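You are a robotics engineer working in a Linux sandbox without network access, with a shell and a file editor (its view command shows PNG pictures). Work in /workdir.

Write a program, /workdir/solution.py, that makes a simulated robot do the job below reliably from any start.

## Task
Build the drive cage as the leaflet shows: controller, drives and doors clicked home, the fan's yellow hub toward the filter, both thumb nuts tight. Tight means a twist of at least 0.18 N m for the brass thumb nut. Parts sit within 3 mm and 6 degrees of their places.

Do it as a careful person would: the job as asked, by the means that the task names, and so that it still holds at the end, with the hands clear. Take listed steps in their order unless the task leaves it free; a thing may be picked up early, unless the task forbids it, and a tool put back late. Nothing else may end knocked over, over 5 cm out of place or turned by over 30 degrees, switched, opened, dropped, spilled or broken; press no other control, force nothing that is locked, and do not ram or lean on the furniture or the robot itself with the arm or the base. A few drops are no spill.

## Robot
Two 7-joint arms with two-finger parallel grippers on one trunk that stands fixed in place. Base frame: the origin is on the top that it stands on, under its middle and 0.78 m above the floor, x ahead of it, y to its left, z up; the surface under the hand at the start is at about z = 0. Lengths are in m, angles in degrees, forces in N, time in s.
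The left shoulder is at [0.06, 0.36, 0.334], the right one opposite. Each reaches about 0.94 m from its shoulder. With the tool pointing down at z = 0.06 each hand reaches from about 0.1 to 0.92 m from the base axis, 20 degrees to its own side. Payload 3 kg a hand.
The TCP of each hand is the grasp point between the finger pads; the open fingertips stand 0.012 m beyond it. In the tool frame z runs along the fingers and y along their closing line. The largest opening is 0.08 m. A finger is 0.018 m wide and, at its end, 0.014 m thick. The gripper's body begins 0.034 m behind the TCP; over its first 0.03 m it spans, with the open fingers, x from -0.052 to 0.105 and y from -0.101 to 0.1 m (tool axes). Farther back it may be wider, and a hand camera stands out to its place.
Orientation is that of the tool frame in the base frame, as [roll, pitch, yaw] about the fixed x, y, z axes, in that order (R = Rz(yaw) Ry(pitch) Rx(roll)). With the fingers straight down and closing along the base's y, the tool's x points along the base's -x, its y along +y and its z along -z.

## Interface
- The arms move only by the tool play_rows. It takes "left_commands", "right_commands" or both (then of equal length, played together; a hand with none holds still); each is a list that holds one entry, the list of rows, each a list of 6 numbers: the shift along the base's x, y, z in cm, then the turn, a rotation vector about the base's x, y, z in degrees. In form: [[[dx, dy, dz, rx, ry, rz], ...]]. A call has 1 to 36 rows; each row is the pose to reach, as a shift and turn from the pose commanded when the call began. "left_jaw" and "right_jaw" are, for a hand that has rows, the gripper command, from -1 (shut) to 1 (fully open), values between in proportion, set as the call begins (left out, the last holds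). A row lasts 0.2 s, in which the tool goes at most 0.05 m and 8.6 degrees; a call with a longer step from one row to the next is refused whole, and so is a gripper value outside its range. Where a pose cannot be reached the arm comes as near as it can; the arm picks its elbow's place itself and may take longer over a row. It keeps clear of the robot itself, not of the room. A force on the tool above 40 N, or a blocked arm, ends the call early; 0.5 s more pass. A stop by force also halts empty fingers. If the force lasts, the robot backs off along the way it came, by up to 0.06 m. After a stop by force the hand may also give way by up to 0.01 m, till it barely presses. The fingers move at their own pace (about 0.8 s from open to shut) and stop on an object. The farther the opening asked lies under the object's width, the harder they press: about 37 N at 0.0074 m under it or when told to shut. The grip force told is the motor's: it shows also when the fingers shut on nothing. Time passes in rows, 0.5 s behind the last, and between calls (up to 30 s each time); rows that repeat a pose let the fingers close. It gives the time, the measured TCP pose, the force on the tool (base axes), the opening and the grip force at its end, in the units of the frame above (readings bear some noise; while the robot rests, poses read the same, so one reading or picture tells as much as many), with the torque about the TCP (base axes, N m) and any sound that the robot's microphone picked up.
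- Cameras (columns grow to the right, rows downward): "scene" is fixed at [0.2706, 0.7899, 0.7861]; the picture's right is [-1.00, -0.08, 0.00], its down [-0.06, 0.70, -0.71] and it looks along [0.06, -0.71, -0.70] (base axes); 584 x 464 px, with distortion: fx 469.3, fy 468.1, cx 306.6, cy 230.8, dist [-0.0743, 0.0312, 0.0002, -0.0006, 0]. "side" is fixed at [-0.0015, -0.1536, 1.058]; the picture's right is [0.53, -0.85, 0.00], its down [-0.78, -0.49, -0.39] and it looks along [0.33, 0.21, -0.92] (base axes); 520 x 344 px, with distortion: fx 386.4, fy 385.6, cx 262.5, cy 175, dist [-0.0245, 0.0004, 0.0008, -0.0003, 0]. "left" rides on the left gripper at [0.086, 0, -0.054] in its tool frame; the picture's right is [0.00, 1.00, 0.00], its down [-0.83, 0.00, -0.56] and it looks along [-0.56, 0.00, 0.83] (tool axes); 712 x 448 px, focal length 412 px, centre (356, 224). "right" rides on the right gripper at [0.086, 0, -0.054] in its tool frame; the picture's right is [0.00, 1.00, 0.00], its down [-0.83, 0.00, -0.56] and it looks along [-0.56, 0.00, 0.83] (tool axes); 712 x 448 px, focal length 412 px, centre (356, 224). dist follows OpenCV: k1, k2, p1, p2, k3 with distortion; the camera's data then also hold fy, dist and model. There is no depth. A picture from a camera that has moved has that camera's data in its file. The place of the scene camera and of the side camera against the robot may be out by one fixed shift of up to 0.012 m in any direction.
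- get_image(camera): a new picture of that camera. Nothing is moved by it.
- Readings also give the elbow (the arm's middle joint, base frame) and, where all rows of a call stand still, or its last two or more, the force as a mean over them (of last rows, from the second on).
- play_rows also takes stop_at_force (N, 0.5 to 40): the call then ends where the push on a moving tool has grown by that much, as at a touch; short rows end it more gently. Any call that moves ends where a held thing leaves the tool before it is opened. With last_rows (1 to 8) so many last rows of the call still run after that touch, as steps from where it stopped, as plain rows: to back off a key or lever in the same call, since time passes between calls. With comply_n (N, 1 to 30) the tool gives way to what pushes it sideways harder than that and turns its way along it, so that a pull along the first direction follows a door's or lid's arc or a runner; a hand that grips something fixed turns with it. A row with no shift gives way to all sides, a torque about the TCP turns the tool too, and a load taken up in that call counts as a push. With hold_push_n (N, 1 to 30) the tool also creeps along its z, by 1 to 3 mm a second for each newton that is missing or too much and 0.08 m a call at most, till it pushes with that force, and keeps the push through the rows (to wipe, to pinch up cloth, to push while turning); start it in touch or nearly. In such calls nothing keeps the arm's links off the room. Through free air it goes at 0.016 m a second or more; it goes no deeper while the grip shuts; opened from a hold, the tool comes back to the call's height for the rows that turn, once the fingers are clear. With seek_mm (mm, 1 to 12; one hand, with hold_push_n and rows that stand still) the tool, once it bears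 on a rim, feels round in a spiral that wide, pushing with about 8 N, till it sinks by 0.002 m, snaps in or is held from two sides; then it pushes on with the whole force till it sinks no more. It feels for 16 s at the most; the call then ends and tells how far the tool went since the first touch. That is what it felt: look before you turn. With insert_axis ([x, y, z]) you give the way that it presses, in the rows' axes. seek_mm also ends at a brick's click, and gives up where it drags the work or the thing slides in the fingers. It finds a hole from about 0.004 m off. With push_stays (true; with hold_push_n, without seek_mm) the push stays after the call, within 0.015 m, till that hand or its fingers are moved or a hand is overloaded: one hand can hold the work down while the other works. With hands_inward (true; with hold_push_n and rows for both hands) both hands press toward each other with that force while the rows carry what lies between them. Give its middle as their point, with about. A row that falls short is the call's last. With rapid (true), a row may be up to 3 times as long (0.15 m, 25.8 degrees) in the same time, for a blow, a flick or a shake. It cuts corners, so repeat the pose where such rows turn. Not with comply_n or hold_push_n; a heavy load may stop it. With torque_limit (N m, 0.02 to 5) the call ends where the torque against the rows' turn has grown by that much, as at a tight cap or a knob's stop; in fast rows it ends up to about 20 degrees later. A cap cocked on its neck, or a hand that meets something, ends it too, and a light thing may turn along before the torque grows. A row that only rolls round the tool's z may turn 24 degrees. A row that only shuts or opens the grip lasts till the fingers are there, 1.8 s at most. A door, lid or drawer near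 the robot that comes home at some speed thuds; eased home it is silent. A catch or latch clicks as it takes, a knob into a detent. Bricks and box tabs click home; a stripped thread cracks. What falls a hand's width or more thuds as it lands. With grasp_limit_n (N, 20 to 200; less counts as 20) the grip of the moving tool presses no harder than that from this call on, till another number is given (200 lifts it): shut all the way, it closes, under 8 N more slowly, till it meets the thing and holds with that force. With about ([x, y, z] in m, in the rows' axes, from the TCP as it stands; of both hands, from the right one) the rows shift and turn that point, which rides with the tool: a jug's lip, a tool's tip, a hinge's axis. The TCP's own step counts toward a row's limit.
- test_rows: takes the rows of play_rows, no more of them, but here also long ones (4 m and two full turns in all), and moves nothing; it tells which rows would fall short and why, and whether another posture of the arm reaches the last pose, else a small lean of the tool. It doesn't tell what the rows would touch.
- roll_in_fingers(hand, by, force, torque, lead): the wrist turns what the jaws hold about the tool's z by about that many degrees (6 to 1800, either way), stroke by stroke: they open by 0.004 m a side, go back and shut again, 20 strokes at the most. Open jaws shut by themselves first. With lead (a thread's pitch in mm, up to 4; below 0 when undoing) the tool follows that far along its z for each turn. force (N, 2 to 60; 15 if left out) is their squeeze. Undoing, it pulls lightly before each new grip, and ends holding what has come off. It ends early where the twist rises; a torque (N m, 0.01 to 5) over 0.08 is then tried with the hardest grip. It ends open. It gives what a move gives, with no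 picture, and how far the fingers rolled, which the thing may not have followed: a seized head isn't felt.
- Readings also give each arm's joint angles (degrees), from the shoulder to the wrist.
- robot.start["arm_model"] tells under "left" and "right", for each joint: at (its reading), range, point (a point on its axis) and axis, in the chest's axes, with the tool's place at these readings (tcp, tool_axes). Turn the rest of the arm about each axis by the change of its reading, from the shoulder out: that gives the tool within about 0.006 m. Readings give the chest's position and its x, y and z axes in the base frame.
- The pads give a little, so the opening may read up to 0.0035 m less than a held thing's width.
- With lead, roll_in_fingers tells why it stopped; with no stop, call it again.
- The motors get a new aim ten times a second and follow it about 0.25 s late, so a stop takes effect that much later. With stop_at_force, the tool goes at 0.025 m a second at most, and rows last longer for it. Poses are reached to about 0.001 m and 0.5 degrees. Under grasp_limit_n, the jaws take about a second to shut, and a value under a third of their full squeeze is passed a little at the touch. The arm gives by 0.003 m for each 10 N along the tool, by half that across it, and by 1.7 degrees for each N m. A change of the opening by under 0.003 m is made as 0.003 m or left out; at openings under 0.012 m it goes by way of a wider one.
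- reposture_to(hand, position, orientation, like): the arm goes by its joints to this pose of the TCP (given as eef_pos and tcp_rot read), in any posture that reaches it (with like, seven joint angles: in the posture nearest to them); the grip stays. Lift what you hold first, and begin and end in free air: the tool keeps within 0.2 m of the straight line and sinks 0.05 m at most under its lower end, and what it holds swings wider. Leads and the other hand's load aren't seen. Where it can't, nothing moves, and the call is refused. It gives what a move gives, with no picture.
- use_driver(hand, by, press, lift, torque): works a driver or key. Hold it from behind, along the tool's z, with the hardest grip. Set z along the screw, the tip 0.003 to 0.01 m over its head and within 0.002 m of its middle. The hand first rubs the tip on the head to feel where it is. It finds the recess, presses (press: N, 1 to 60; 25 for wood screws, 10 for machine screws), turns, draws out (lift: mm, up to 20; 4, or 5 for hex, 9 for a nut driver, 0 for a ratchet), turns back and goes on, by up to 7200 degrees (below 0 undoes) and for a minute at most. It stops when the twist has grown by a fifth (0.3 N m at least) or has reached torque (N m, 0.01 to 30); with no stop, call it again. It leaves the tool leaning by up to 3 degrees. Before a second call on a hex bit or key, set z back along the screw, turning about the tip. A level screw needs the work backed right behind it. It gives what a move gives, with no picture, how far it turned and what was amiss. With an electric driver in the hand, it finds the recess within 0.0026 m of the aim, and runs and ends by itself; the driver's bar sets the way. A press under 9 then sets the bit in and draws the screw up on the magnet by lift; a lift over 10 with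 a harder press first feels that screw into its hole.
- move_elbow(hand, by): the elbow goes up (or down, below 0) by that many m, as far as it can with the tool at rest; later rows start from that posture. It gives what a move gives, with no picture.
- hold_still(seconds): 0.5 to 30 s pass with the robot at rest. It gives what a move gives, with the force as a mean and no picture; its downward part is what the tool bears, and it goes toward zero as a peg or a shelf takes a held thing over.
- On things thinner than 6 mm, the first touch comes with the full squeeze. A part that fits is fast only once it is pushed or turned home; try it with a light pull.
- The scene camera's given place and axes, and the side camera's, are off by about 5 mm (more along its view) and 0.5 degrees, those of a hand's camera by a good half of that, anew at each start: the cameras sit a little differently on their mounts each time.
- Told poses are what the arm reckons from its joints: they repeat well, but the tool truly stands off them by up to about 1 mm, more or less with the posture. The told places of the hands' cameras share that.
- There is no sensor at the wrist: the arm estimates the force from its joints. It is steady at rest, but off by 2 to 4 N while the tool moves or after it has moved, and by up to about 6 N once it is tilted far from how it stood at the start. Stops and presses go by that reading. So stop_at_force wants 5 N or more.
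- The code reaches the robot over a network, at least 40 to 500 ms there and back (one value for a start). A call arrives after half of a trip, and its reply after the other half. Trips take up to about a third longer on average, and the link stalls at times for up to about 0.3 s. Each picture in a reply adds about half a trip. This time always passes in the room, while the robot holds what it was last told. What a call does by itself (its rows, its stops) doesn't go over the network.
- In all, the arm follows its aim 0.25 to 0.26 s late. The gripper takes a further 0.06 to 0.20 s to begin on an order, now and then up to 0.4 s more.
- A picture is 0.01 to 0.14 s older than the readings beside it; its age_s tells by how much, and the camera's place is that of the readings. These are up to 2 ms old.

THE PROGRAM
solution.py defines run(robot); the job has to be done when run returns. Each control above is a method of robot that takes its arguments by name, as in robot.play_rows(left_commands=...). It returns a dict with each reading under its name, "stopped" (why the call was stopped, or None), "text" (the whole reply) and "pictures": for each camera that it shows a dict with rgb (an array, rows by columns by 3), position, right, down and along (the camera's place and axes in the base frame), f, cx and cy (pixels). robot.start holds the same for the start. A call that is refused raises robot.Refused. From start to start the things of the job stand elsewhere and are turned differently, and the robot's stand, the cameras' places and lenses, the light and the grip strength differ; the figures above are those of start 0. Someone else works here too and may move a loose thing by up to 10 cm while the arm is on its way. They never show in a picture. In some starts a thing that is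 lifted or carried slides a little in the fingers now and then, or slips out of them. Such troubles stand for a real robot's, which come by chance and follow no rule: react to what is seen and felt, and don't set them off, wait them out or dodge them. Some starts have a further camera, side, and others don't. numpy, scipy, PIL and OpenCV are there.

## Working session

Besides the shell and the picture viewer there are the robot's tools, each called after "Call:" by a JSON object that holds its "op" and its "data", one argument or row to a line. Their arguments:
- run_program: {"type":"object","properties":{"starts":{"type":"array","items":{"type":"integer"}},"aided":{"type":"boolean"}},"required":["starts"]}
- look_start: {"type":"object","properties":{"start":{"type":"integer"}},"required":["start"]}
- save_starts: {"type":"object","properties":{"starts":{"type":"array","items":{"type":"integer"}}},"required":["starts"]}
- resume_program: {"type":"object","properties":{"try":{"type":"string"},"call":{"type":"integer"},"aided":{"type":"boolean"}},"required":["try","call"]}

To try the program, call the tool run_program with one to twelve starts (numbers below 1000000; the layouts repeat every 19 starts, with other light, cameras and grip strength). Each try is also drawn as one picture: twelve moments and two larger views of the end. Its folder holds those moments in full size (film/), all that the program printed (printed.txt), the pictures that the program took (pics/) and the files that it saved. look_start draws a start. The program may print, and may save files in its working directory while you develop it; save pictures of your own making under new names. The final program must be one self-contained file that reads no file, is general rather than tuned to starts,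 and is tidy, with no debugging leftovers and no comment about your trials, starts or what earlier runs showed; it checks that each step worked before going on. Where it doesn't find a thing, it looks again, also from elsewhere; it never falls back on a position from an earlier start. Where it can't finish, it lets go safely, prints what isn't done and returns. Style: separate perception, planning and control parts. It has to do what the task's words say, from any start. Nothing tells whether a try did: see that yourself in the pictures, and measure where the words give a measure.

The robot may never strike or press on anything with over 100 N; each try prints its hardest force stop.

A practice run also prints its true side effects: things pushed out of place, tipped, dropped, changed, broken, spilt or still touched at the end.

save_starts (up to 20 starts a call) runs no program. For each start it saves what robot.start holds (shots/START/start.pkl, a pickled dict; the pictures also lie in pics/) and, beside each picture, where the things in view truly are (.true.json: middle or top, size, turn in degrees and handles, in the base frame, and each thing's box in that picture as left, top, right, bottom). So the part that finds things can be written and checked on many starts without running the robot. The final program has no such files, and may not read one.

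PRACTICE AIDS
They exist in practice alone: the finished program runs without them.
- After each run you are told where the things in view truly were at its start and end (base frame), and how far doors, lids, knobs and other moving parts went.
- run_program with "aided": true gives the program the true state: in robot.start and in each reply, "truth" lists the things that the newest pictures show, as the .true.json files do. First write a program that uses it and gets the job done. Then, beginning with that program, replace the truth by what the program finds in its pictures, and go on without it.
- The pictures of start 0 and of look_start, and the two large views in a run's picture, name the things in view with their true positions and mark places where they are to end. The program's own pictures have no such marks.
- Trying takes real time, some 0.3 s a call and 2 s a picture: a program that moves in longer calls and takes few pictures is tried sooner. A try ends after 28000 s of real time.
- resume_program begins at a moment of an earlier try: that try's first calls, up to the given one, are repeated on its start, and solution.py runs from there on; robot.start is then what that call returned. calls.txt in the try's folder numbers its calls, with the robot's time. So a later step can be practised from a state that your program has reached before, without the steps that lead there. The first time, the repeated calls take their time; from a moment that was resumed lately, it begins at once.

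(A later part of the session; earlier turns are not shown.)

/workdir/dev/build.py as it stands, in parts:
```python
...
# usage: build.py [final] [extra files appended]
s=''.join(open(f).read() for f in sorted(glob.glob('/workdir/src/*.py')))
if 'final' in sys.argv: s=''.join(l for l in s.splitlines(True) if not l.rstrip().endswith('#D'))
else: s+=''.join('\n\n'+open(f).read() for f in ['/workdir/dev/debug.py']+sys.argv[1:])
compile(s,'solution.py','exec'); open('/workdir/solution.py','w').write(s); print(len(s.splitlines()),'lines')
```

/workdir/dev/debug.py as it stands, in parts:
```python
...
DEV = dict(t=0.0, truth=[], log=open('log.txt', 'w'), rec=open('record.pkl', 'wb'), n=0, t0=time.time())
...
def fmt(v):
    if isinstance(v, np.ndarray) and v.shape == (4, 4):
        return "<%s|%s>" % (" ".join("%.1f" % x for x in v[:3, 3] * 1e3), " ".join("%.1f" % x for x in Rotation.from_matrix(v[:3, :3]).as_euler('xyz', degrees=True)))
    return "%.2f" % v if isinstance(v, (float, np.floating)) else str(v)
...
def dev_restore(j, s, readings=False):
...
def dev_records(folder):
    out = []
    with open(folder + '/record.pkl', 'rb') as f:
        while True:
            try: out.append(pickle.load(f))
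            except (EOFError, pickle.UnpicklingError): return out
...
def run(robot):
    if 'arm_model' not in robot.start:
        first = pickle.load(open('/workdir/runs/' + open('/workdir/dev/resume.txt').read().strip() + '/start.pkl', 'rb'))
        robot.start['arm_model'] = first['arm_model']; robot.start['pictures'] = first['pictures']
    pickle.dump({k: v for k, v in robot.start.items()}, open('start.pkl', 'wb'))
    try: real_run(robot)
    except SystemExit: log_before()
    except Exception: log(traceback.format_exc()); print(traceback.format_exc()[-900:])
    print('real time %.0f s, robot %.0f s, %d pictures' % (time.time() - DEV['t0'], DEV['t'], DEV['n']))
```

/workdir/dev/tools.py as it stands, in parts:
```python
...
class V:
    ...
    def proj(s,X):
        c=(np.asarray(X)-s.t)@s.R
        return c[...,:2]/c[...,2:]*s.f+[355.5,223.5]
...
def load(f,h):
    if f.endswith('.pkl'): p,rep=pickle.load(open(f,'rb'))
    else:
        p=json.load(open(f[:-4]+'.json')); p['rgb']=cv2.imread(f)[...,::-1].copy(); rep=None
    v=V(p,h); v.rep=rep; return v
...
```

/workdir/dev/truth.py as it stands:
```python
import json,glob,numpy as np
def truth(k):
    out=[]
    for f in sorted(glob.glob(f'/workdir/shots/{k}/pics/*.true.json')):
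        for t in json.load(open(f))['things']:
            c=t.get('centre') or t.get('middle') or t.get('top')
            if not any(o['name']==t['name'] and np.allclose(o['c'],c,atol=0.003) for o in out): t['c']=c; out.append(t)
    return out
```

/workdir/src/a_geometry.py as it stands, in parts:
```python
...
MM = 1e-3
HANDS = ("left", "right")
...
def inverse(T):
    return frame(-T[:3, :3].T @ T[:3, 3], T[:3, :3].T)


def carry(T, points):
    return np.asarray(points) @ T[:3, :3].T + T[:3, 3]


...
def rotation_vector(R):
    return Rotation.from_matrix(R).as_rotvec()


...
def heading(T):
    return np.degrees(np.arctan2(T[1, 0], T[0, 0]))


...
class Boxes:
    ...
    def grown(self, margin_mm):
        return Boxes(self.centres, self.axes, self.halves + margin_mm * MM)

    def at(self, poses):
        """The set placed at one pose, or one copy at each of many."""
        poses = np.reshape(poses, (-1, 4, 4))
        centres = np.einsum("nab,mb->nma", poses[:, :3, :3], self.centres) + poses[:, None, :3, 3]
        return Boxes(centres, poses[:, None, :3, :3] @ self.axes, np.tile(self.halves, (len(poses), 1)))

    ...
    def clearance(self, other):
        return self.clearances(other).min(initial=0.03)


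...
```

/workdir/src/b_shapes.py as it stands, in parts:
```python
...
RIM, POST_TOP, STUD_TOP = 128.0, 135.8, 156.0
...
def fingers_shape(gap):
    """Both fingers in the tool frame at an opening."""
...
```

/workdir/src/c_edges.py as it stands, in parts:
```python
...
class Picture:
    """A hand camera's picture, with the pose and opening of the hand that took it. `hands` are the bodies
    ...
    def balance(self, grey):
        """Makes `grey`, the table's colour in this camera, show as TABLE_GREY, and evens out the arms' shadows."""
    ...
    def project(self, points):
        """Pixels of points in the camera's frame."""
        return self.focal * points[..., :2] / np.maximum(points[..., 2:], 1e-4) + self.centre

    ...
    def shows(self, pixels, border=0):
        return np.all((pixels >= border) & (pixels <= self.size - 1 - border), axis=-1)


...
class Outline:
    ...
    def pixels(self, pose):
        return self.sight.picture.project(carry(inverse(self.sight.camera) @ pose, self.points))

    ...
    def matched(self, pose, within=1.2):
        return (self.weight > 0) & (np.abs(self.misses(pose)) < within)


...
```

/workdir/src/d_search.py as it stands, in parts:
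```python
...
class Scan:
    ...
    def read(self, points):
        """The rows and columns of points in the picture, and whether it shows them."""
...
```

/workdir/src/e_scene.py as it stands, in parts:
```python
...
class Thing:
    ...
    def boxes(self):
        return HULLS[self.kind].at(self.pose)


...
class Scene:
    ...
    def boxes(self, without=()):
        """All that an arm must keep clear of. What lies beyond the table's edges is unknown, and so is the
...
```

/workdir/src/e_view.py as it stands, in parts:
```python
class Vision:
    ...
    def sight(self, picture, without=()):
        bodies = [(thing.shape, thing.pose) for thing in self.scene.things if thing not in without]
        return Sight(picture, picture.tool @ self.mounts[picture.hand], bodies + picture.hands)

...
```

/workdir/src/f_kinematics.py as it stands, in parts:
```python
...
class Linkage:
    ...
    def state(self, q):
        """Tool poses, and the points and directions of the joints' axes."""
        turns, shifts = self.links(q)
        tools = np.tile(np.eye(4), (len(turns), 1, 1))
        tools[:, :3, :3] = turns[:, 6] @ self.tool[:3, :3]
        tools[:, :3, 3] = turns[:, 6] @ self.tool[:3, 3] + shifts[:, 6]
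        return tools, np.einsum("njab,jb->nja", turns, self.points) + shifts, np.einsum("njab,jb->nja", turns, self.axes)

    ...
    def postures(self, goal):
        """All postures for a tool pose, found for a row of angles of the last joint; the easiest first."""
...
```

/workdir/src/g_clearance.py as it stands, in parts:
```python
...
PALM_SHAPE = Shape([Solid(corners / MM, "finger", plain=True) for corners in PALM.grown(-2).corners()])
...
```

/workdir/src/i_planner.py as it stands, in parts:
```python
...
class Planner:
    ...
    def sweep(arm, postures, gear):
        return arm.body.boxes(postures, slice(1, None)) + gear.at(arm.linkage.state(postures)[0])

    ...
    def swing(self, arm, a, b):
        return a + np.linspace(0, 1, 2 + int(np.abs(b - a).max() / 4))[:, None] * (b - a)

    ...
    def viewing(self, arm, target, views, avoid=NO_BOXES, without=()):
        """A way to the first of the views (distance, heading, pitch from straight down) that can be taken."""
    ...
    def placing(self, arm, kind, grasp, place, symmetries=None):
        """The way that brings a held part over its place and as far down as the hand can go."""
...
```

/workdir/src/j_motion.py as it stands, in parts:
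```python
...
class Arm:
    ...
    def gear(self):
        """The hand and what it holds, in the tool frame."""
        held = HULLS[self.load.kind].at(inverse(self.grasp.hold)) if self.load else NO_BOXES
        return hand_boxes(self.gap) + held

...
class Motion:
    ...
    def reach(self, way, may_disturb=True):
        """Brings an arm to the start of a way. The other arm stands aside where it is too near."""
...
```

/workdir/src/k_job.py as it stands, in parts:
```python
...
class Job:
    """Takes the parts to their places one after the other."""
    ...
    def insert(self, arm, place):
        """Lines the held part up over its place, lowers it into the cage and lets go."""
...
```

```bash
cd /workdir && grep -v "    pic" runs/016_start0/log.txt | cut -c1-220 | head -120
```

```text
[2 0]  swing left 0.58
[4 1]  swing left 0.20
[9 3]  swing right 0.65
[11 4]  swing right 0.81
[15 12] extent [[-0.03  0.82]
 [-0.46  0.59]]
[22 13]  swing left 0.92
[25 14]  swing left 0.29
[27 15]  swing left 0.20
[34 17]  swing left 2.06
[39 18]  swing left 0.50
[40 18]  swing right 0.20
[43 19]  swing right 2.20
[46 20]  swing right 4.84
[50 21]  swing right 1.30
[53 22]  swing right 10.03
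[54 24] mount left <3.4 -0.5 2.5|0.1 0.1 -0.2> cage <340.1 130.5 -0.5|-0.0 0.0 -89.9>
[54 25] mount right <-3.5 3.3 -0.8|-0.1 0.1 -0.2> cage <339.9 130.6 -0.7|-0.0 0.0 -89.9>
[54 55]     cage 0.58 <340.0 130.5 -0.6|-0.0 0.0 -89.9> 
[54 55]     leaflet 0.83 <694.3 67.2 0.1|-0.0 0.0 -88.9> 
[54 55]     bar 0.96 <463.5 -127.5 18.7|0.6 -0.2 84.0> err [ 0.5  1.5 -0.3] yaw -96.0 tilt 0
[54 55]     door 0.88 <466.9 67.4 10.7|170.3 -89.2 -0.0> err [ 0.9  1.4 -0.3] yaw -8.0 tilt 90
[54 55]     door 0.86 <512.5 171.2 10.6|175.5 -88.8 -59.7> err [ 0.5  1.2 -0.4] yaw -63.0 tilt 90
[54 55]     door 0.85 <232.8 -306.2 9.5|-159.0 -88.6 40.5> err [ 0.8  0.8 -1.5] yaw 63.0 tilt 90
[54 55]     door 0.85 <229.4 133.8 11.3|136.4 -88.9 179.8> err [0.4 0.8 0.3] yaw 138.0 tilt 90
[54 55]     controller 0.33 <371.8 429.5 63.8|0.0 -0.5 -96.6> err [-1.2 -0.5  0.8] yaw -97.0 tilt 1
[54 55]     filter 0.86 <376.8 466.7 71.5|-0.5 -0.8 -96.9> err [-0.2  0.7 -0.5] yaw -97.0 tilt 0
[54 55]     drive 0.44 <357.4 310.3 58.5|0.0 -0.4 -100.6> err [-0.6 -1.7  0.5] yaw -97.0 tilt 0
[54 55]     drive 0.32 <364.3 371.7 58.6|-0.7 -0.5 -96.2> err [-0.7  0.7  0.6] yaw -97.0 tilt 0
[54 55]     drive 0.57 <368.5 400.0 58.9|0.4 -2.5 -96.9> err [-0.5 -1.   0.9] yaw -97.0 tilt 0
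[54 55]     drive 0.56 <360.5 340.3 58.5|-0.7 -2.3 -96.5> err [-1.5 -0.7  0.5] yaw -97.0 tilt 0
[54 55]     fan 0.42 <371.4 453.7 50.6|-0.1 -0.8 -94.2> err [ 66.4 701.7   7.6] yaw -73.0 tilt 0
[54 55]     nut 0.81 <532.6 -160.0 5.4|1.7 1.2 -6.6> err [ 0.6  1.  -1.6] yaw -49.0 tilt 0
[54 55]     nut 0.79 <179.9 45.5 6.2|0.7 -2.8 6.9> err [ 0.9  0.5 -0.8] yaw -82.0 tilt 0
[89 60]  swing left 0.42
[89 61] track controller 0.66 317 <0.2 0.6 -0.7|-0.0 -0.3 0.2>
[94 62]  swing right 0.16
[96 63]  swing left 1.03
[98 64]  swing left 0.11
[98 64] track drive 0.83 485 <-1.4 0.6 0.2|0.3 0.1 3.8>
[101 65]  swing left 0.52
[104 66]  swing left 0.61
[104 66] track drive 0.82 422 <0.3 1.3 -0.3|0.9 0.2 -0.5>
[108 67]  swing left 1.61
[110 68]  swing left 0.33
[110 69] track fan 0.26 106 <-1.8 0.5 -0.6|-0.0 0.7 -2.9>
[110 70]     cage 0.58 <340.0 130.5 -0.6|-0.0 0.0 -89.9> 
[110 70]     leaflet 0.83 <694.3 67.2 0.1|-0.0 0.0 -88.9> 
[110 70]     bar 0.96 <463.5 -127.5 18.7|0.6 -0.2 84.0> err [ 0.5  1.5 -0.3] yaw -96.0 tilt 0
[110 70]     door 0.88 <466.9 67.4 10.7|170.3 -89.2 -0.0> err [ 0.9  1.4 -0.3] yaw -8.0 tilt 90
[110 70]     door 0.86 <512.5 171.2 10.6|175.5 -88.8 -59.7> err [ 0.5  1.2 -0.4] yaw -63.0 tilt 90
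[110 70]     door 0.85 <232.8 -306.2 9.5|-159.0 -88.6 40.5> err [ 0.8  0.8 -1.5] yaw 63.0 tilt 90
[110 70]     door 0.85 <229.4 133.8 11.3|136.4 -88.9 179.8> err [0.4 0.8 0.3] yaw 138.0 tilt 90
[110 70]     controller 0.33 <372.3 429.2 63.1|0.0 -0.8 -96.4> err [-0.7 -0.8  0.1] yaw -97.0 tilt 1
[110 70]     filter 0.86 <376.8 466.7 71.5|-0.5 -0.8 -96.9> err [-0.2  0.7 -0.5] yaw -97.0 tilt 0
[110 70]     drive 0.44 <358.3 311.6 58.7|0.4 -0.4 -96.8> err [ 0.3 -0.4  0.7] yaw -97.0 tilt 0
[110 70]     drive 0.32 <365.5 371.2 58.3|0.1 -0.3 -96.7> err [0.5 0.2 0.3] yaw -97.0 tilt 0
[110 70]     drive 0.57 <368.5 400.0 58.9|0.4 -2.5 -96.9> err [-0.5 -1.   0.9] yaw -97.0 tilt 0
[110 70]     drive 0.56 <360.5 340.3 58.5|-0.7 -2.3 -96.5> err [-1.5 -0.7  0.5] yaw -97.0 tilt 0
[110 70]     nut 0.81 <532.6 -160.0 5.4|1.7 1.2 -6.6> err [ 0.6  1.  -1.6] yaw -49.0 tilt 0
[110 70]     nut 0.79 <179.9 45.5 6.2|0.7 -2.8 6.9> err [ 0.9  0.5 -0.8] yaw -82.0 tilt 0
[110 70]     drive rest 0.96 <367.0 390.2 -0.4|-0.0 0.1 -96.9> 
[110 70]     bar rest 0.93 <443.6 -125.1 -1.2|-0.0 0.0 -96.0> 
[110 70] === fill controller -72.80
[115 70]  swing left 0.31
[115 71] facing controller 826 51
[115 71] pick controller left <372.3 429.2 63.1|0.0 -0.8 -96.4> hold <0.0 7.0 46.0|-180.0 -12.0 -90.0> 0.02
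[120 72]  swing left 1.00
[120 73] track controller 0.89 45 <-0.3 0.1 -0.1|-0.0 0.8 -0.4>
[120 73]       truth controller err [-0.5 -0.5  0. ] yaw -97.0 tilt 1
[123 74] track controller 0.97 139 <0.1 0.5 0.0|0.0 0.0 0.0>
[123 74]       truth controller err [-0.  -0.6  0. ] yaw -97.0 tilt 1
[127 74]  settle <0.2 -0.3 0.0|-0.3 -0.4 0.3>
[128 74]  settle <-0.4 1.0 -0.3|-0.0 0.2 -0.2>
[129 75]  settle <-0.1 -0.2 0.1|-0.1 0.1 -0.2>
[133 76]  grip 7.40 8.00 [0.1 1.5 0.6]
[135 76]    ! play_rows stopped in row 7 (left hand): the held thing left the tool; the commanded pose is now the measured one  [-0.4  0.1 -2.9] [0.5 2.5 1.6]
[138 77] === fill controller -72.80
[144 79]  swing left 0.30
[144 80] track controller 0.87 365 <0.3 -2.9 0.1|-0.3 -0.5 0.6>
[149 81]  swing left 0.27
[149 81] facing controller 38 890
[149 82] pick controller left <373.1 429.8 63.0|0.3 0.5 -96.8> hold <0.0 7.0 46.0|180.0 12.0 90.0> 0.02
[153 82]  swing left 0.34
[153 83] track controller 0.82 129 <-0.5 0.4 0.6|-0.0 0.5 -0.1>
[153 83]       truth controller err [0.6 0.2 0.6] yaw -97.0 tilt 1
[156 84] track controller 0.84 259 <-0.3 -0.6 -0.5|-0.2 0.5 -0.1>
[156 84]       truth controller err [0.  0.6 0.1] yaw -97.0 tilt 1
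[159 85]  settle <0.2 -0.2 0.1|-0.0 0.1 0.3>
[160 85]  settle <-0.3 0.0 0.1|-0.1 0.1 -0.2>
[161 85]  settle <-0.2 1.3 0.2|0.3 -0.4 0.1>
[165 86]  grip 7.40 8.00 [ 0.8 -0.4  0.9]
[170 89]  swing left 0.87
[173 90] === fill controller -72.80
[176 91] === fill controller -72.80
[180 92] === fill controller -72.80
[184 93] === fill controller -72.80
[187 94] === fill controller -72.80
[190 96] === fill controller -72.80
```

View /workdir/runs/016_start0/film.png

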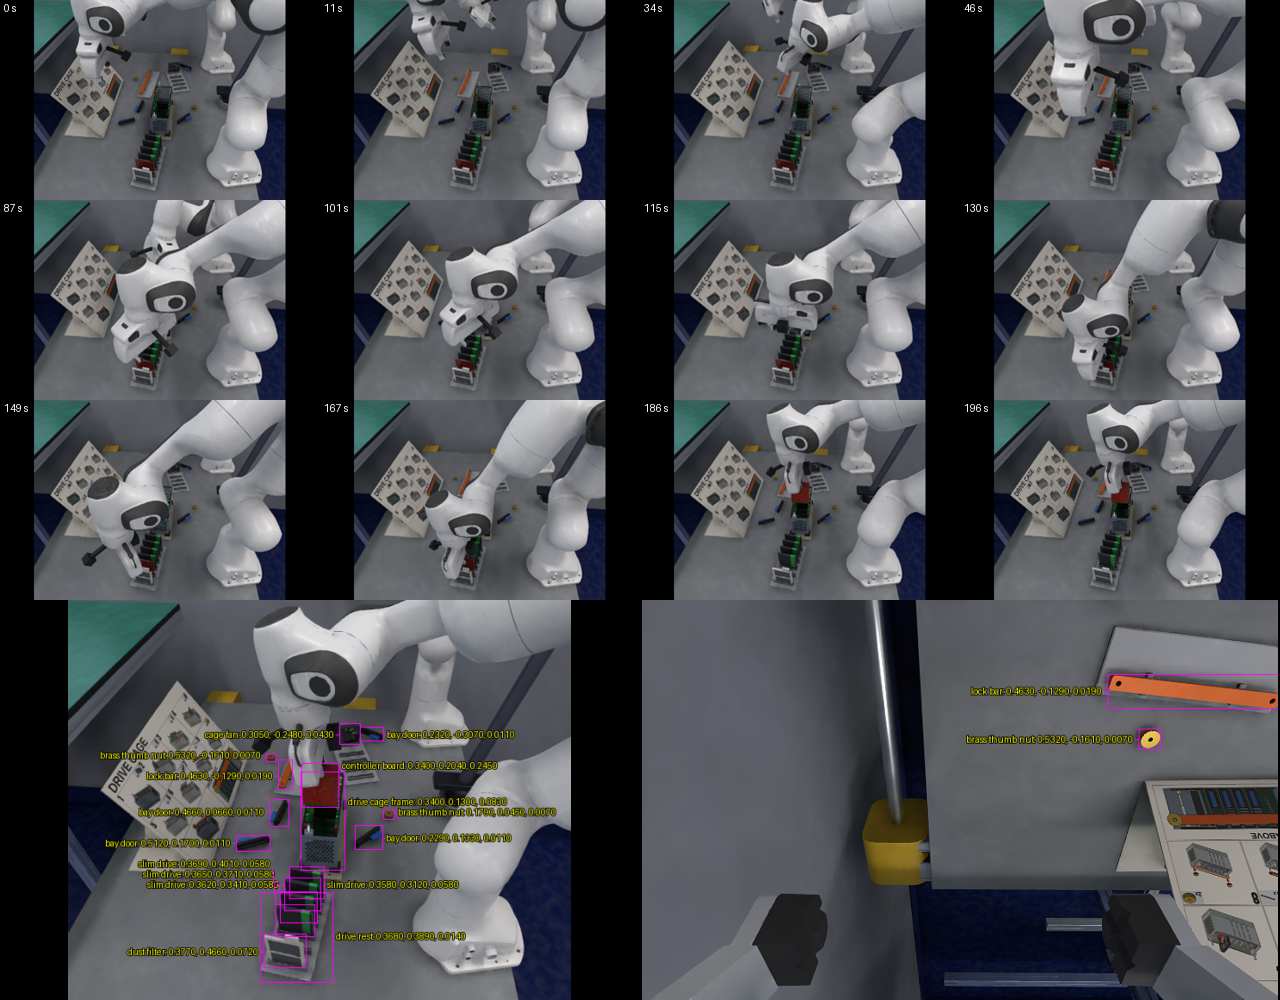

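```bash
cd /workdir && cat > dev/lib.py <<'EOF'
import glob, pickle, json, sys, os, time, tempfile
for _f in sorted(glob.glob('/workdir/src/*.py')): exec(compile(open(_f).read(), _f, 'exec'), globals())
_cwd=os.getcwd(); os.chdir(tempfile.mkdtemp()); exec(compile(open('/workdir/dev/debug.py').read(),'debug','exec'),globals()); os.chdir(_cwd)
DEV['log']=sys.stdout
def log_before(): pass
class Still:
    class Refused(Exception): pass
    def __init__(s,start): s.start=start
def folder(run): return sorted(glob.glob('/workdir/runs/%s*'%run))[0]
_R={}
def records(run):
    if run not in _R: _R[run]=dev_records(folder(run))
    return _R[run]
def job_at(run,t=None,n=None):
    """the Job as it was at robot time t, or when picture n was taken"""
    R=records(run); j=Job(Still(pickle.load(open(folder(run)+'/start.pkl','rb')))); DEV['job']=j
    s=[r for r in R if r[0]=='picture' and r[1]==n][0][-1] if n else min([r[1] for r in R if r[0]=='state'][::-1],key=lambda s:abs(s['t']-t))
    dev_restore(j,s,True); return j
def picture(run,n,greys=None):
    R=records(run); _,_,d,hand,tool,gap,robot,truth,s=[r for r in R if r[0]=='picture' and r[1]==n][0]
    o=s['arms'][1-HANDS.index(hand)]; d=dict(d,rgb=cv2.imdecode(d['png'],1))
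    p=Picture(d,hand,tool,gap,[(fingers_shape(gap),tool),(fingers_shape(o['gap']),o['tool']),(PALM_SHAPE,o['tool'])],robot); p.truth=truth; p.n=n
    if greys is None: greys=[r for r in R if r[0]=='picture'][-1][-1]['greys']
    if greys: p.balance(greys[hand])
    return p
def upright(im): return cv2.rotate(im,cv2.ROTATE_180)
def to8(rgb,gamma=1.4): return np.ascontiguousarray((255*np.clip(rgb/255,0,1)**(1/gamma)).astype(np.uint8)[...,::-1])
def plain(p,s=.7):
    im=cv2.resize(upright(to8(p.rgb)),None,fx=s,fy=s,interpolation=cv2.INTER_AREA); cv2.putText(im,'%d %s'%(p.n,p.hand),(4,14),0,.45,(0,255,255)); return im
def show(outlines,poses,s=2,crop=True,pad=20):
    o=outlines[0]; im=cv2.resize(to8(o.sight.picture.rgb,1.5),None,fx=s,fy=s,interpolation=cv2.INTER_CUBIC); al=[]
    for o,T in zip(outlines,poses):
        px=o.pixels(T); m=o.matched(T); al.append(px)
        for u,g in zip((px+.5)*s-.5,m): cv2.circle(im,tuple(np.round(u*8).astype(int)),8,(0,255,255) if g else (255,0,255),-1,cv2.LINE_AA,3)
    al=np.vstack(al)
    if crop and len(al):
        lo=np.maximum((al.min(0)-pad)*s,0).astype(int); hi=((al.max(0)+pad)*s).astype(int); im=im[lo[1]:hi[1],lo[0]:hi[0]]
    return upright(im)
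def crop(p,sight,point,half=60,s=3):
    u=p.project(carry(inverse(sight.camera),point)); x,y=np.clip(u,half,p.size-half).astype(int)
    im=upright(cv2.resize(to8(p.rgb[y-half:y+half,x-half:x+half],1.5),None,fx=s,fy=s,interpolation=cv2.INTER_CUBIC)); cv2.putText(im,'%d %s'%(p.n,p.hand),(4,14),0,.45,(0,255,255)); return im
def sheet(ims,out='/workdir/v/a.png',width=1500):
    rows=[];cur=[];w=0
    for i in ims:
        if w+i.shape[1]>width and cur: rows.append(cur);cur=[];w=0
        cur.append(i[:,:width]);w+=i.shape[1]
    rows.append(cur); R=[]; width=max(sum(i.shape[1] for i in r) for r in rows)
    for r in rows:
        H=max(i.shape[0] for i in r); x=np.hstack([cv2.copyMakeBorder(i,0,H-i.shape[0],0,0,0) for i in r]); R.append(cv2.copyMakeBorder(x,0,0,0,width-x.shape[1],0))
    if os.path.exists(out): os.remove(out)
    cv2.imwrite(out,np.vstack(R))
def draw_boxes(im,B,proj,col=(0,255,255)):
    sg=np.array(list(itertools.product((-1,1),repeat=3)))
    for c,A,h in zip(B.centres,B.axes,B.halves):
        X=c+(sg*h)@A.T
        for i in range(8):
            for j in range(i):
                if np.abs(sg[i]-sg[j]).sum()==2:
                    u,ok=proj(X[i]+np.linspace(0,1,8)[:,None]*(X[j]-X[i])); u=u[ok]
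                    if len(u)>1: cv2.polylines(im,[np.round(u).astype(np.int32)],False,col,1,cv2.LINE_AA)
def ortho_sheet(sc,things,res=.0025):
    x,y=np.meshgrid(np.arange(.9,-.08,-res),np.arange(.8,-.7,-res),indexing='ij'); X=np.stack([x,y,0*x],-1); im=np.zeros(x.shape+(3,),np.uint8); best=np.full(x.shape,9.)
    for s in sc:
        p=s.sight.picture; l=carry(s.to_camera,X); px=p.project(l); at,seen=s.read(X); ok=p.shows(px)&(s.reach[at]>0); d=np.linalg.norm(X[...,:2]-s.sight.camera[:2,3],axis=-1); m=ok&(d<best); best[m]=d[m]
        im[m]=np.clip(p.rgb[at][m]*1.3,0,255)[:,::-1]
    for t in things:
        c=carry(t.pose,t.shape.corners); u=np.c_[(.8-c[:,1])/res,(.9-c[:,0])/res].astype(np.int32); cv2.polylines(im,[cv2.convexHull(u)],True,(255,0,255),1); cv2.putText(im,'%s%.2f'%(t.kind[:2],t.merit),tuple(int(w) for w in u.min(0)),0,.38,(0,255,255))
    return im
EOF
python3 - <<'EOF'
import sys; sys.path.insert(0,'dev')
from truth import truth
import collections
for k in (0,5,8,14):
    print(k,[(t['name'][-9:],[round(x*1000) for x in t['c']],round(t['yaw']),t.get('tilt')) for t in truth(k) if 'slim' not in t['name']])
for k in range(19): print(k,dict(collections.Counter(t['name'].split()[-1] if 'rest' not in t['name'] else t['name'] for t in truth(k))))
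EOF
```

```text
0 [('cage fan', [305, -248, 43], -73, 0), ('st filter', [377, 466, 72], -97, 0), ('lock bar', [463, -129, 19], -96, 0), ('bay door', [512, 170, 11], -63, 90), ('bay door', [229, 133, 11], 138, 90), ('bay door', [232, -307, 11], 63, 90), ('bay door', [466, 66, 11], -8, 90), ('thumb nut', [179, 45, 7], -82, 0), ('thumb nut', [532, -161, 7], -49, 0), ('ler board', [373, 430, 63], -97, 1), ('e leaflet', [695, 67, 133], -89, 0), (' bar rest', [443, -127, 8], -96, 0)]
5 [('cage fan', [192, -186, 43], -112, 0), ('st filter', [332, 502, 72], -85, 0), ('lock bar', [447, -191, 19], -104, 0), ('bay door', [568, -16, 11], -52, 90), ('bay door', [187, -101, 18], 70, 115), ('bay door', [550, -175, 11], -1, 90), ('bay door', [185, -236, 11], 61, 90), ('thumb nut', [511, 174, 7], 54, 0), ('thumb nut', [461, 122, 7], 125, 0), ('ler board', [335, 466, 63], -85, 1), (' bar rest', [427, -186, 8], -104, 0), ('rive rest', [339, 425, 14], -85, 0)]
8 [('cage fan', [381, -322, 43], -85, 0), ('st filter', [453, 406, 72], -109, 0), ('lock bar', [532, -250, 19], -88, 0), ('bay door', [194, -66, 11], -165, 90), ('bay door', [476, -339, 19], -171, 90), ('bay door', [506, -84, 11], 107, 90), ('bay door', [392, -430, 11], -137, 90), ('thumb nut', [437, 20, 7], -26, 0), ('thumb nut', [465, -255, 10], -121, 41), ('ler board', [441, 372, 63], -109, 1), ('e leaflet', [690, 91, 133], -85, 0), (' bar rest', [512, -251, 8], -88, 0)]
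14 [('cage fan', [176, -206, 43], -91, 0), ('st filter', [261, 373, 72], -80, 0), ('lock bar', [349, -289, 19], -75, 0), ('bay door', [511, -247, 11], -126, 90), ('bay door', [46, -157, 11], -74, 90), ('bay door', [484, -159, 11], 96, 90), ('bay door', [467, 17, 11], -170, 90), ('thumb nut', [390, 1, 7], 21, 0), ('thumb nut', [467, -107, 7], 157, 0), ('ler board', [267, 337, 63], -80, 1), ('e leaflet', [639, 115, 133], -94, 0), (' bar rest', [329, -294, 8], -75, 0)]
0 {'fan': 1, 'filter': 1, 'bar': 1, 'drive': 4, 'door': 4, 'nut': 2, 'board': 1, 'leaflet': 1, 'lock bar rest': 1}
1 {'fan': 1, 'filter': 1, 'bar': 1, 'drive': 4, 'door': 4, 'nut': 2, 'board': 1, 'drive rest': 1, 'frame': 1}
2 {'fan': 1, 'filter': 1, 'bar': 1, 'drive': 4, 'door': 4, 'nut': 2, 'board': 1, 'leaflet': 1, 'lock bar rest': 1}
3 {'fan': 1, 'filter': 1, 'bar': 1, 'drive': 4, 'door': 4, 'nut': 2, 'board': 1, 'leaflet': 1, 'lock bar rest': 1}
4 {'fan': 1, 'filter': 1, 'bar': 1, 'drive': 4, 'door': 4, 'nut': 2, 'board': 1, 'leaflet': 1, 'drive rest': 1}
5 {'fan': 1, 'filter': 1, 'bar': 1, 'drive': 4, 'door': 4, 'nut': 2, 'board': 1, 'lock bar rest': 1, 'drive rest': 1}
6 {'fan': 1, 'filter': 1, 'bar': 1, 'drive': 4, 'door': 4, 'nut': 2, 'board': 1, 'frame': 1, 'lock bar rest': 1}
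7 {'fan': 1, 'filter': 1, 'bar': 1, 'drive': 4, 'door': 4, 'nut': 2, 'board': 1, 'leaflet': 1, 'lock bar rest': 1}
8 {'fan': 1, 'filter': 1, 'bar': 1, 'drive': 4, 'door': 4, 'nut': 2, 'board': 1, 'leaflet': 1, 'lock bar rest': 1}
9 {'fan': 1, 'filter': 1, 'bar': 1, 'drive': 4, 'door': 4, 'nut': 2, 'board': 1, 'leaflet': 1, 'lock bar rest': 1}
10 {'fan': 1, 'filter': 1, 'bar': 1, 'drive': 4, 'door': 4, 'nut': 2, 'board': 1, 'leaflet': 1, 'lock bar rest': 1}
11 {'fan': 1, 'filter': 1, 'bar': 1, 'drive': 4, 'door': 4, 'nut': 2, 'board': 1, 'leaflet': 1, 'lock bar rest': 1}
12 {'fan': 1, 'filter': 1, 'bar': 1, 'drive': 4, 'door': 4, 'nut': 2, 'board': 1, 'leaflet': 1, 'lock bar rest': 1}
13 {'fan': 1, 'filter': 1, 'bar': 1, 'drive': 4, 'door': 4, 'nut': 2, 'board': 1, 'leaflet': 1, 'lock bar rest': 1}
14 {'fan': 1, 'filter': 1, 'bar': 1, 'drive': 4, 'door': 4, 'nut': 2, 'board': 1, 'leaflet': 1, 'lock bar rest': 1}
15 {'fan': 1, 'filter': 1, 'bar': 1, 'drive': 4, 'door': 4, 'nut': 2, 'board': 1, 'frame': 1, 'leaflet': 1}
16 {'fan': 1, 'filter': 1, 'bar': 1, 'drive': 4, 'door': 4, 'nut': 2, 'board': 1, 'leaflet': 1, 'lock bar rest': 1}
17 {'fan': 1, 'filter': 1, 'bar': 1, 'drive': 4, 'door': 4, 'nut': 2, 'board': 1, 'leaflet': 1, 'lock bar rest': 1}
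18 {'fan': 1, 'filter': 1, 'bar': 1, 'drive': 4, 'door': 4, 'nut': 2, 'board': 1, 'leaflet': 1, 'drive rest': 1}
```

```bash
cd /workdir && cat > /tmp/t.py <<'EOF'
exec(open('/workdir/dev/lib.py').read())
j=job_at('016',172); P=j.planner; L,R=j.arms; place=j.places[0]
way=P.placing(L,'controller',L.grasp,place); print(L.q,R.q,fmt(R.tool),fmt(L.tool))
cage=j.scene.cage; other=R
target = carry(cage.pose, [*place.pose[:2, 3], RIM * MM + 0.03])
yaw = other.side * abs(heading(cage.pose))
views = [(d, -yaw + more, pitch) for pitch, more, d in itertools.product((55, 45), (0, 20, -20, 45, -45), (0.33, 0.4))]
avoid = (P.sweep(way.arm, way.postures, way.gear) + way.arm.boxes()).grown(12)
view = P.viewing(other, target, views, avoid, j.scene.things); print(fmt(view.poses[0]),view.postures[0],view.cost)
room=P.room([None]); around=room+L.boxes().grown(15)
print(P.sweep(R,np.array([R.q]),R.gear()).clearance(room),P.sweep(R,np.array([R.q]),R.gear()).clearance(around),P.sweep(R,view.postures[:1],R.gear()).clearance(around))
ps=P.swing(R,R.q,view.postures[0])
for q in ps[::2]: print(q,R.linkage.state(q)[0][0][:3,3],[round(b.clearance(x)*1e3) for x in (room,around) for b in (R.body.boxes(q,slice(1,None)),R.gear().at(R.linkage.state(q)[0]))])
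EOF
OMP_NUM_THREADS=1 python3 /tmp/t.py
```

```text
[  30.4  -32.1   -4.1  154.3    3.8   68.2 -154.8] [-12.  -39.3   1.6 142.    0.9  77.1 -11.2] <399.9 -420.4 420.2|-179.8 0.1 -179.8> <340.2 204.1 291.6|179.6 11.9 -0.2>
<243.4 104.1 353.4|-180.0 10.7 -135.1> [ 90.41 -15.03 -19.72 133.62 -12.45  51.48  33.  ] 0.6126500257319543
0.03 0.03 0.014033641116468987
[-12.  -39.3   1.6 142.    0.9  77.1 -11.2] [ 0.4  -0.42  0.42] [30, 30, 30, 30]
[ -4.12 -37.43  -0.04 141.36  -0.13  75.13  -7.8 ] [ 0.42 -0.39  0.42] [30, 30, 30, 30]
[  3.76 -35.57  -1.68 140.71  -1.15  73.16  -4.4 ] [ 0.43 -0.35  0.41] [30, 30, 30, 30]
[ 11.63 -33.7   -3.32 140.07  -2.18  71.19  -1.  ] [ 0.44 -0.31  0.41] [30, 30, 30, 30]
[ 19.51 -31.83  -4.96 139.42  -3.21  69.22   2.4 ] [ 0.44 -0.27  0.41] [21, 30, 21, 30]
[ 27.39 -29.97  -6.6  138.78  -4.23  67.25   5.8 ] [ 0.44 -0.22  0.4 ] [7, 30, 7, 30]
[ 35.27 -28.1   -8.24 138.13  -5.26  65.27   9.2 ] [ 0.44 -0.18  0.4 ] [-2, 30, -2, 30]
[ 43.14 -26.23  -9.88 137.49  -6.29  63.3   12.6 ] [ 0.43 -0.13  0.39] [-5, 30, -5, 30]
[ 51.02 -24.37 -11.52 136.84  -7.31  61.33  16.  ] [ 0.41 -0.09  0.39] [-2, 30, -2, 30]
[ 58.9  -22.5  -13.16 136.2   -8.34  59.36  19.4 ] [ 0.39 -0.05  0.38] [4, 30, 4, 28]
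[ 66.78 -20.63 -14.8  135.56  -9.37  57.39  22.8 ] [ 0.36 -0.    0.37] [5, 30, 5, -9]
[ 74.65 -18.76 -16.44 134.91 -10.39  55.42  26.2 ] [0.33 0.04 0.37] [11, 30, 11, -1]
[ 82.53 -16.9  -18.08 134.27 -11.42  53.45  29.6 ] [0.29 0.07 0.36] [21, 30, 21, -10]
[ 90.41 -15.03 -19.72 133.62 -12.45  51.48  33.  ] [0.24 0.1  0.35] [19, 30, 19, 14]
```

```bash
cd /workdir && cat > /tmp/t.py <<'EOF'
exec(open('/workdir/dev/lib.py').read())
prev=None
for r in records('016'):
    if r[0]=='state' and (119<r[1]['t']<137 or 152<r[1]['t']<197):
        a=r[1]['arms'][0]; d=a['tool']@inverse(a['aim'])
        print('%.1f'%r[1]['t'],'aim',fmt(a['aim']),'err',(a['tool'][:3,3]-a['aim'][:3,3])*1e3,np.degrees(rotation_vector(d[:3,:3])),'dq',a['q']-prev if prev is not None else '')
        prev=a['q']
EOF
OMP_NUM_THREADS=1 python3 /tmp/t.py | head -32
```

```text
120.1 aim <402.2 428.0 216.7|-179.2 -12.0 173.5> err [-0.48 -0.1  -0.4 ] [0.09 0.02 0.01] dq 
123.2 aim <390.8 427.3 162.8|-180.0 -12.0 173.2> err [ 0.2  -0.33 -0.1 ] [-0.38  0.05  0.27] dq [ -0.3   6.    0.1   4.3  -1.2 -10.2   1. ]
125.8 aim <383.0 428.2 123.7|180.0 -12.0 173.3> err [-0.29 -0.2  -0.09] [-0.38  0.19  0.22] dq [-0.4  5.9 -0.3  2.1 -1.2 -7.9  0.6]
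126.7 aim <383.3 428.4 123.8|179.6 -11.8 173.1> err [-0.57 -0.5  -0.08] [-0.14 -0.2  -0.1 ] dq [-0.1 -0.3  0.2  0.4 -0.9 -0.7  0.5]
127.7 aim <383.6 428.7 123.8|179.9 -12.2 173.4> err [0.04 0.39 0.13] [-0.02  0.04  0.13] dq [ 0.   0.4  0.  -0.6  0.1  0.7  0.3]
128.7 aim <382.9 427.8 123.6|180.0 -11.9 173.1> err [0.06 0.19 0.04] [0.19 0.16 0.32] dq [ 0.  -0.1  0.   0.2  0.1 -0.1  0.1]
129.8 aim <382.9 428.0 123.7|-179.8 -11.8 172.9> err [ 0.07  0.09 -0.25] [ 0.05 -0.08 -0.01] dq [ 0.1 -0.2 -0.1  0.3  0.4 -0.4 -0.9]
131.5 aim <379.9 428.3 109.0|-179.8 -11.8 172.9> err [-0.39  0.05  0.03] [0.06 0.02 0.09] dq [-0.2  2.5 -0.1  0.5 -0.7 -3.1  0.4]
132.6 aim <379.9 428.3 109.0|-179.8 -11.8 172.9> err [-0.39  0.25  0.13] [0.16 0.01 0.07] dq [ 0.   0.   0.   0.  -0.3  0.   0.3]
134.8 aim <379.8 428.3 133.6|-179.9 -11.8 173.0> err [0. 0. 0.] [0. 0. 0.] dq [ 0.3 -4.9 -0.1 -0.1  1.2  5.1 -1.1]
136.6 aim <379.8 428.3 203.8|-179.9 -11.8 173.0> err [-0.3  -0.2  -0.25] [-0.01 -0.1  -0.  ] dq [  0.7 -11.9  -0.2  -2.3   1.4  14.1  -1.4]
152.7 aim <401.8 425.1 216.8|-179.5 11.7 -6.7> err [ 0.07  0.58 -0.06] [ 0.09 -0.23 -0.2 ] dq [  21.1    1.   -20.5   -4.4   -8.3    2.8 -172.3]
155.8 aim <391.2 426.4 163.5|-179.0 11.7 -6.7> err [-0.38 -0.18  0.23] [-0.01 -0.01  0.1 ] dq [  0.    6.3  -1.2   4.2  -0.6 -10.3   0.4]
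158.5 aim <375.8 428.6 123.8|-178.4 11.9 -6.7> err [ 0.2   0.29 -0.09] [-0.08 -0.09  0.21] dq [-0.3  5.4 -0.8  3.2 -0.7 -8.5  0.2]
159.4 aim <375.6 428.3 123.9|-178.4 12.0 -6.9> err [ 0.4   0.48 -0.18] [-0.15 -0.18 -0.08] dq [ 0.   0.   0.   0.  -0.2  0.  -0.3]
160.4 aim <375.4 428.1 124.0|-178.3 12.1 -6.6> err [ 0.1   0.47 -0.27] [-0.23 -0.27  0.13] dq [ 0.  -0.1  0.   0.1  0.2  0.   0.3]
161.4 aim <375.7 428.1 124.1|-178.2 12.2 -6.8> err [-0.29 -0.74 -0.46] [ 0.05  0.1  -0.03] dq [ 0.1  0.2  0.3 -0.2 -0.4  0.5  0.3]
162.4 aim <376.1 429.4 124.3|-178.5 11.8 -6.7> err [-0.19  0.05 -0.35] [-0.15 -0.18 -0.2 ] dq [-0.1 -0.2 -0.4  0.2  0.4 -0.7 -0.8]
163.8 aim <373.1 430.1 109.6|-178.5 11.8 -6.7> err [0.21 0.19 0.03] [-0.14 -0.08 -0.2 ] dq [ 0.1  2.8 -0.3  0.5  0.6 -3.2 -0.6]
165.1 aim <373.1 430.1 109.6|-178.5 11.8 -6.7> err [ 0.21 -0.01  0.13] [-0.33 -0.06 -0.16] dq [ 0.1  0.  -0.1  0.   0.3  0.  -0.3]
166.8 aim <373.1 430.1 134.6|-178.5 11.8 -6.7> err [-0.19 -0.01  0.03] [-0.14 -0.08 -0.2 ] dq [-0.7 -5.5  0.5 -0.1 -1.9  5.6  1.3]
168.8 aim <373.1 430.1 291.5|-178.5 11.8 -6.7> err [-0.19 -0.01 -0.16] [-0.14 -0.08 -0.2 ] dq [ -0.5 -22.6   4.1  -9.3   0.2  31.6   0.5]
170.3 aim <340.3 204.1 291.6|179.7 11.8 -0.1> err [-0.1  -0.08  0.14] [-0.05  0.1  -0.22] dq [21.5  1.2 13.9  0.6 18.3 -2.  31.3]
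171.7 aim <340.3 204.1 291.6|179.7 11.8 -0.1> err [-0.1   0.02  0.04] [-0.05  0.1  -0.12] dq [0. 0. 0. 0. 0. 0. 0.]
172.8 aim <340.3 204.1 291.6|179.7 11.8 -0.1> err [-0.1   0.02  0.04] [-0.05  0.1  -0.12] dq [0. 0. 0. 0. 0. 0. 0.]
173.8 aim <340.3 204.1 291.6|179.7 11.8 -0.1> err [-0.1   0.02  0.04] [-0.05  0.1  -0.12] dq [0. 0. 0. 0. 0. 0. 0.]
175.2 aim <340.3 204.1 291.6|179.7 11.8 -0.1> err [-0.1   0.02  0.04] [-0.05  0.1  -0.12] dq [0. 0. 0. 0. 0. 0. 0.]
176.4 aim <340.3 204.1 291.6|179.7 11.8 -0.1> err [-0.1   0.02  0.04] [-0.05  0.1  -0.12] dq [0. 0. 0. 0. 0. 0. 0.]
177.4 aim <340.3 204.1 291.6|179.7 11.8 -0.1> err [-0.1   0.02  0.04] [-0.05  0.1  -0.12] dq [0. 0. 0. 0. 0. 0. 0.]
178.7 aim <340.3 204.1 291.6|179.7 11.8 -0.1> err [-0.1   0.02  0.04] [-0.05  0.1  -0.12] dq [0. 0. 0. 0. 0. 0. 0.]
180.0 aim <340.3 204.1 291.6|179.7 11.8 -0.1> err [-0.1   0.02  0.04] [-0.05  0.1  -0.12] dq [0. 0. 0. 0. 0. 0. 0.]
181.0 aim <340.3 204.1 291.6|179.7 11.8 -0.1> err [-0.1   0.02  0.04] [-0.05  0.1  -0.12] dq [0. 0. 0. 0. 0. 0. 0.]
```

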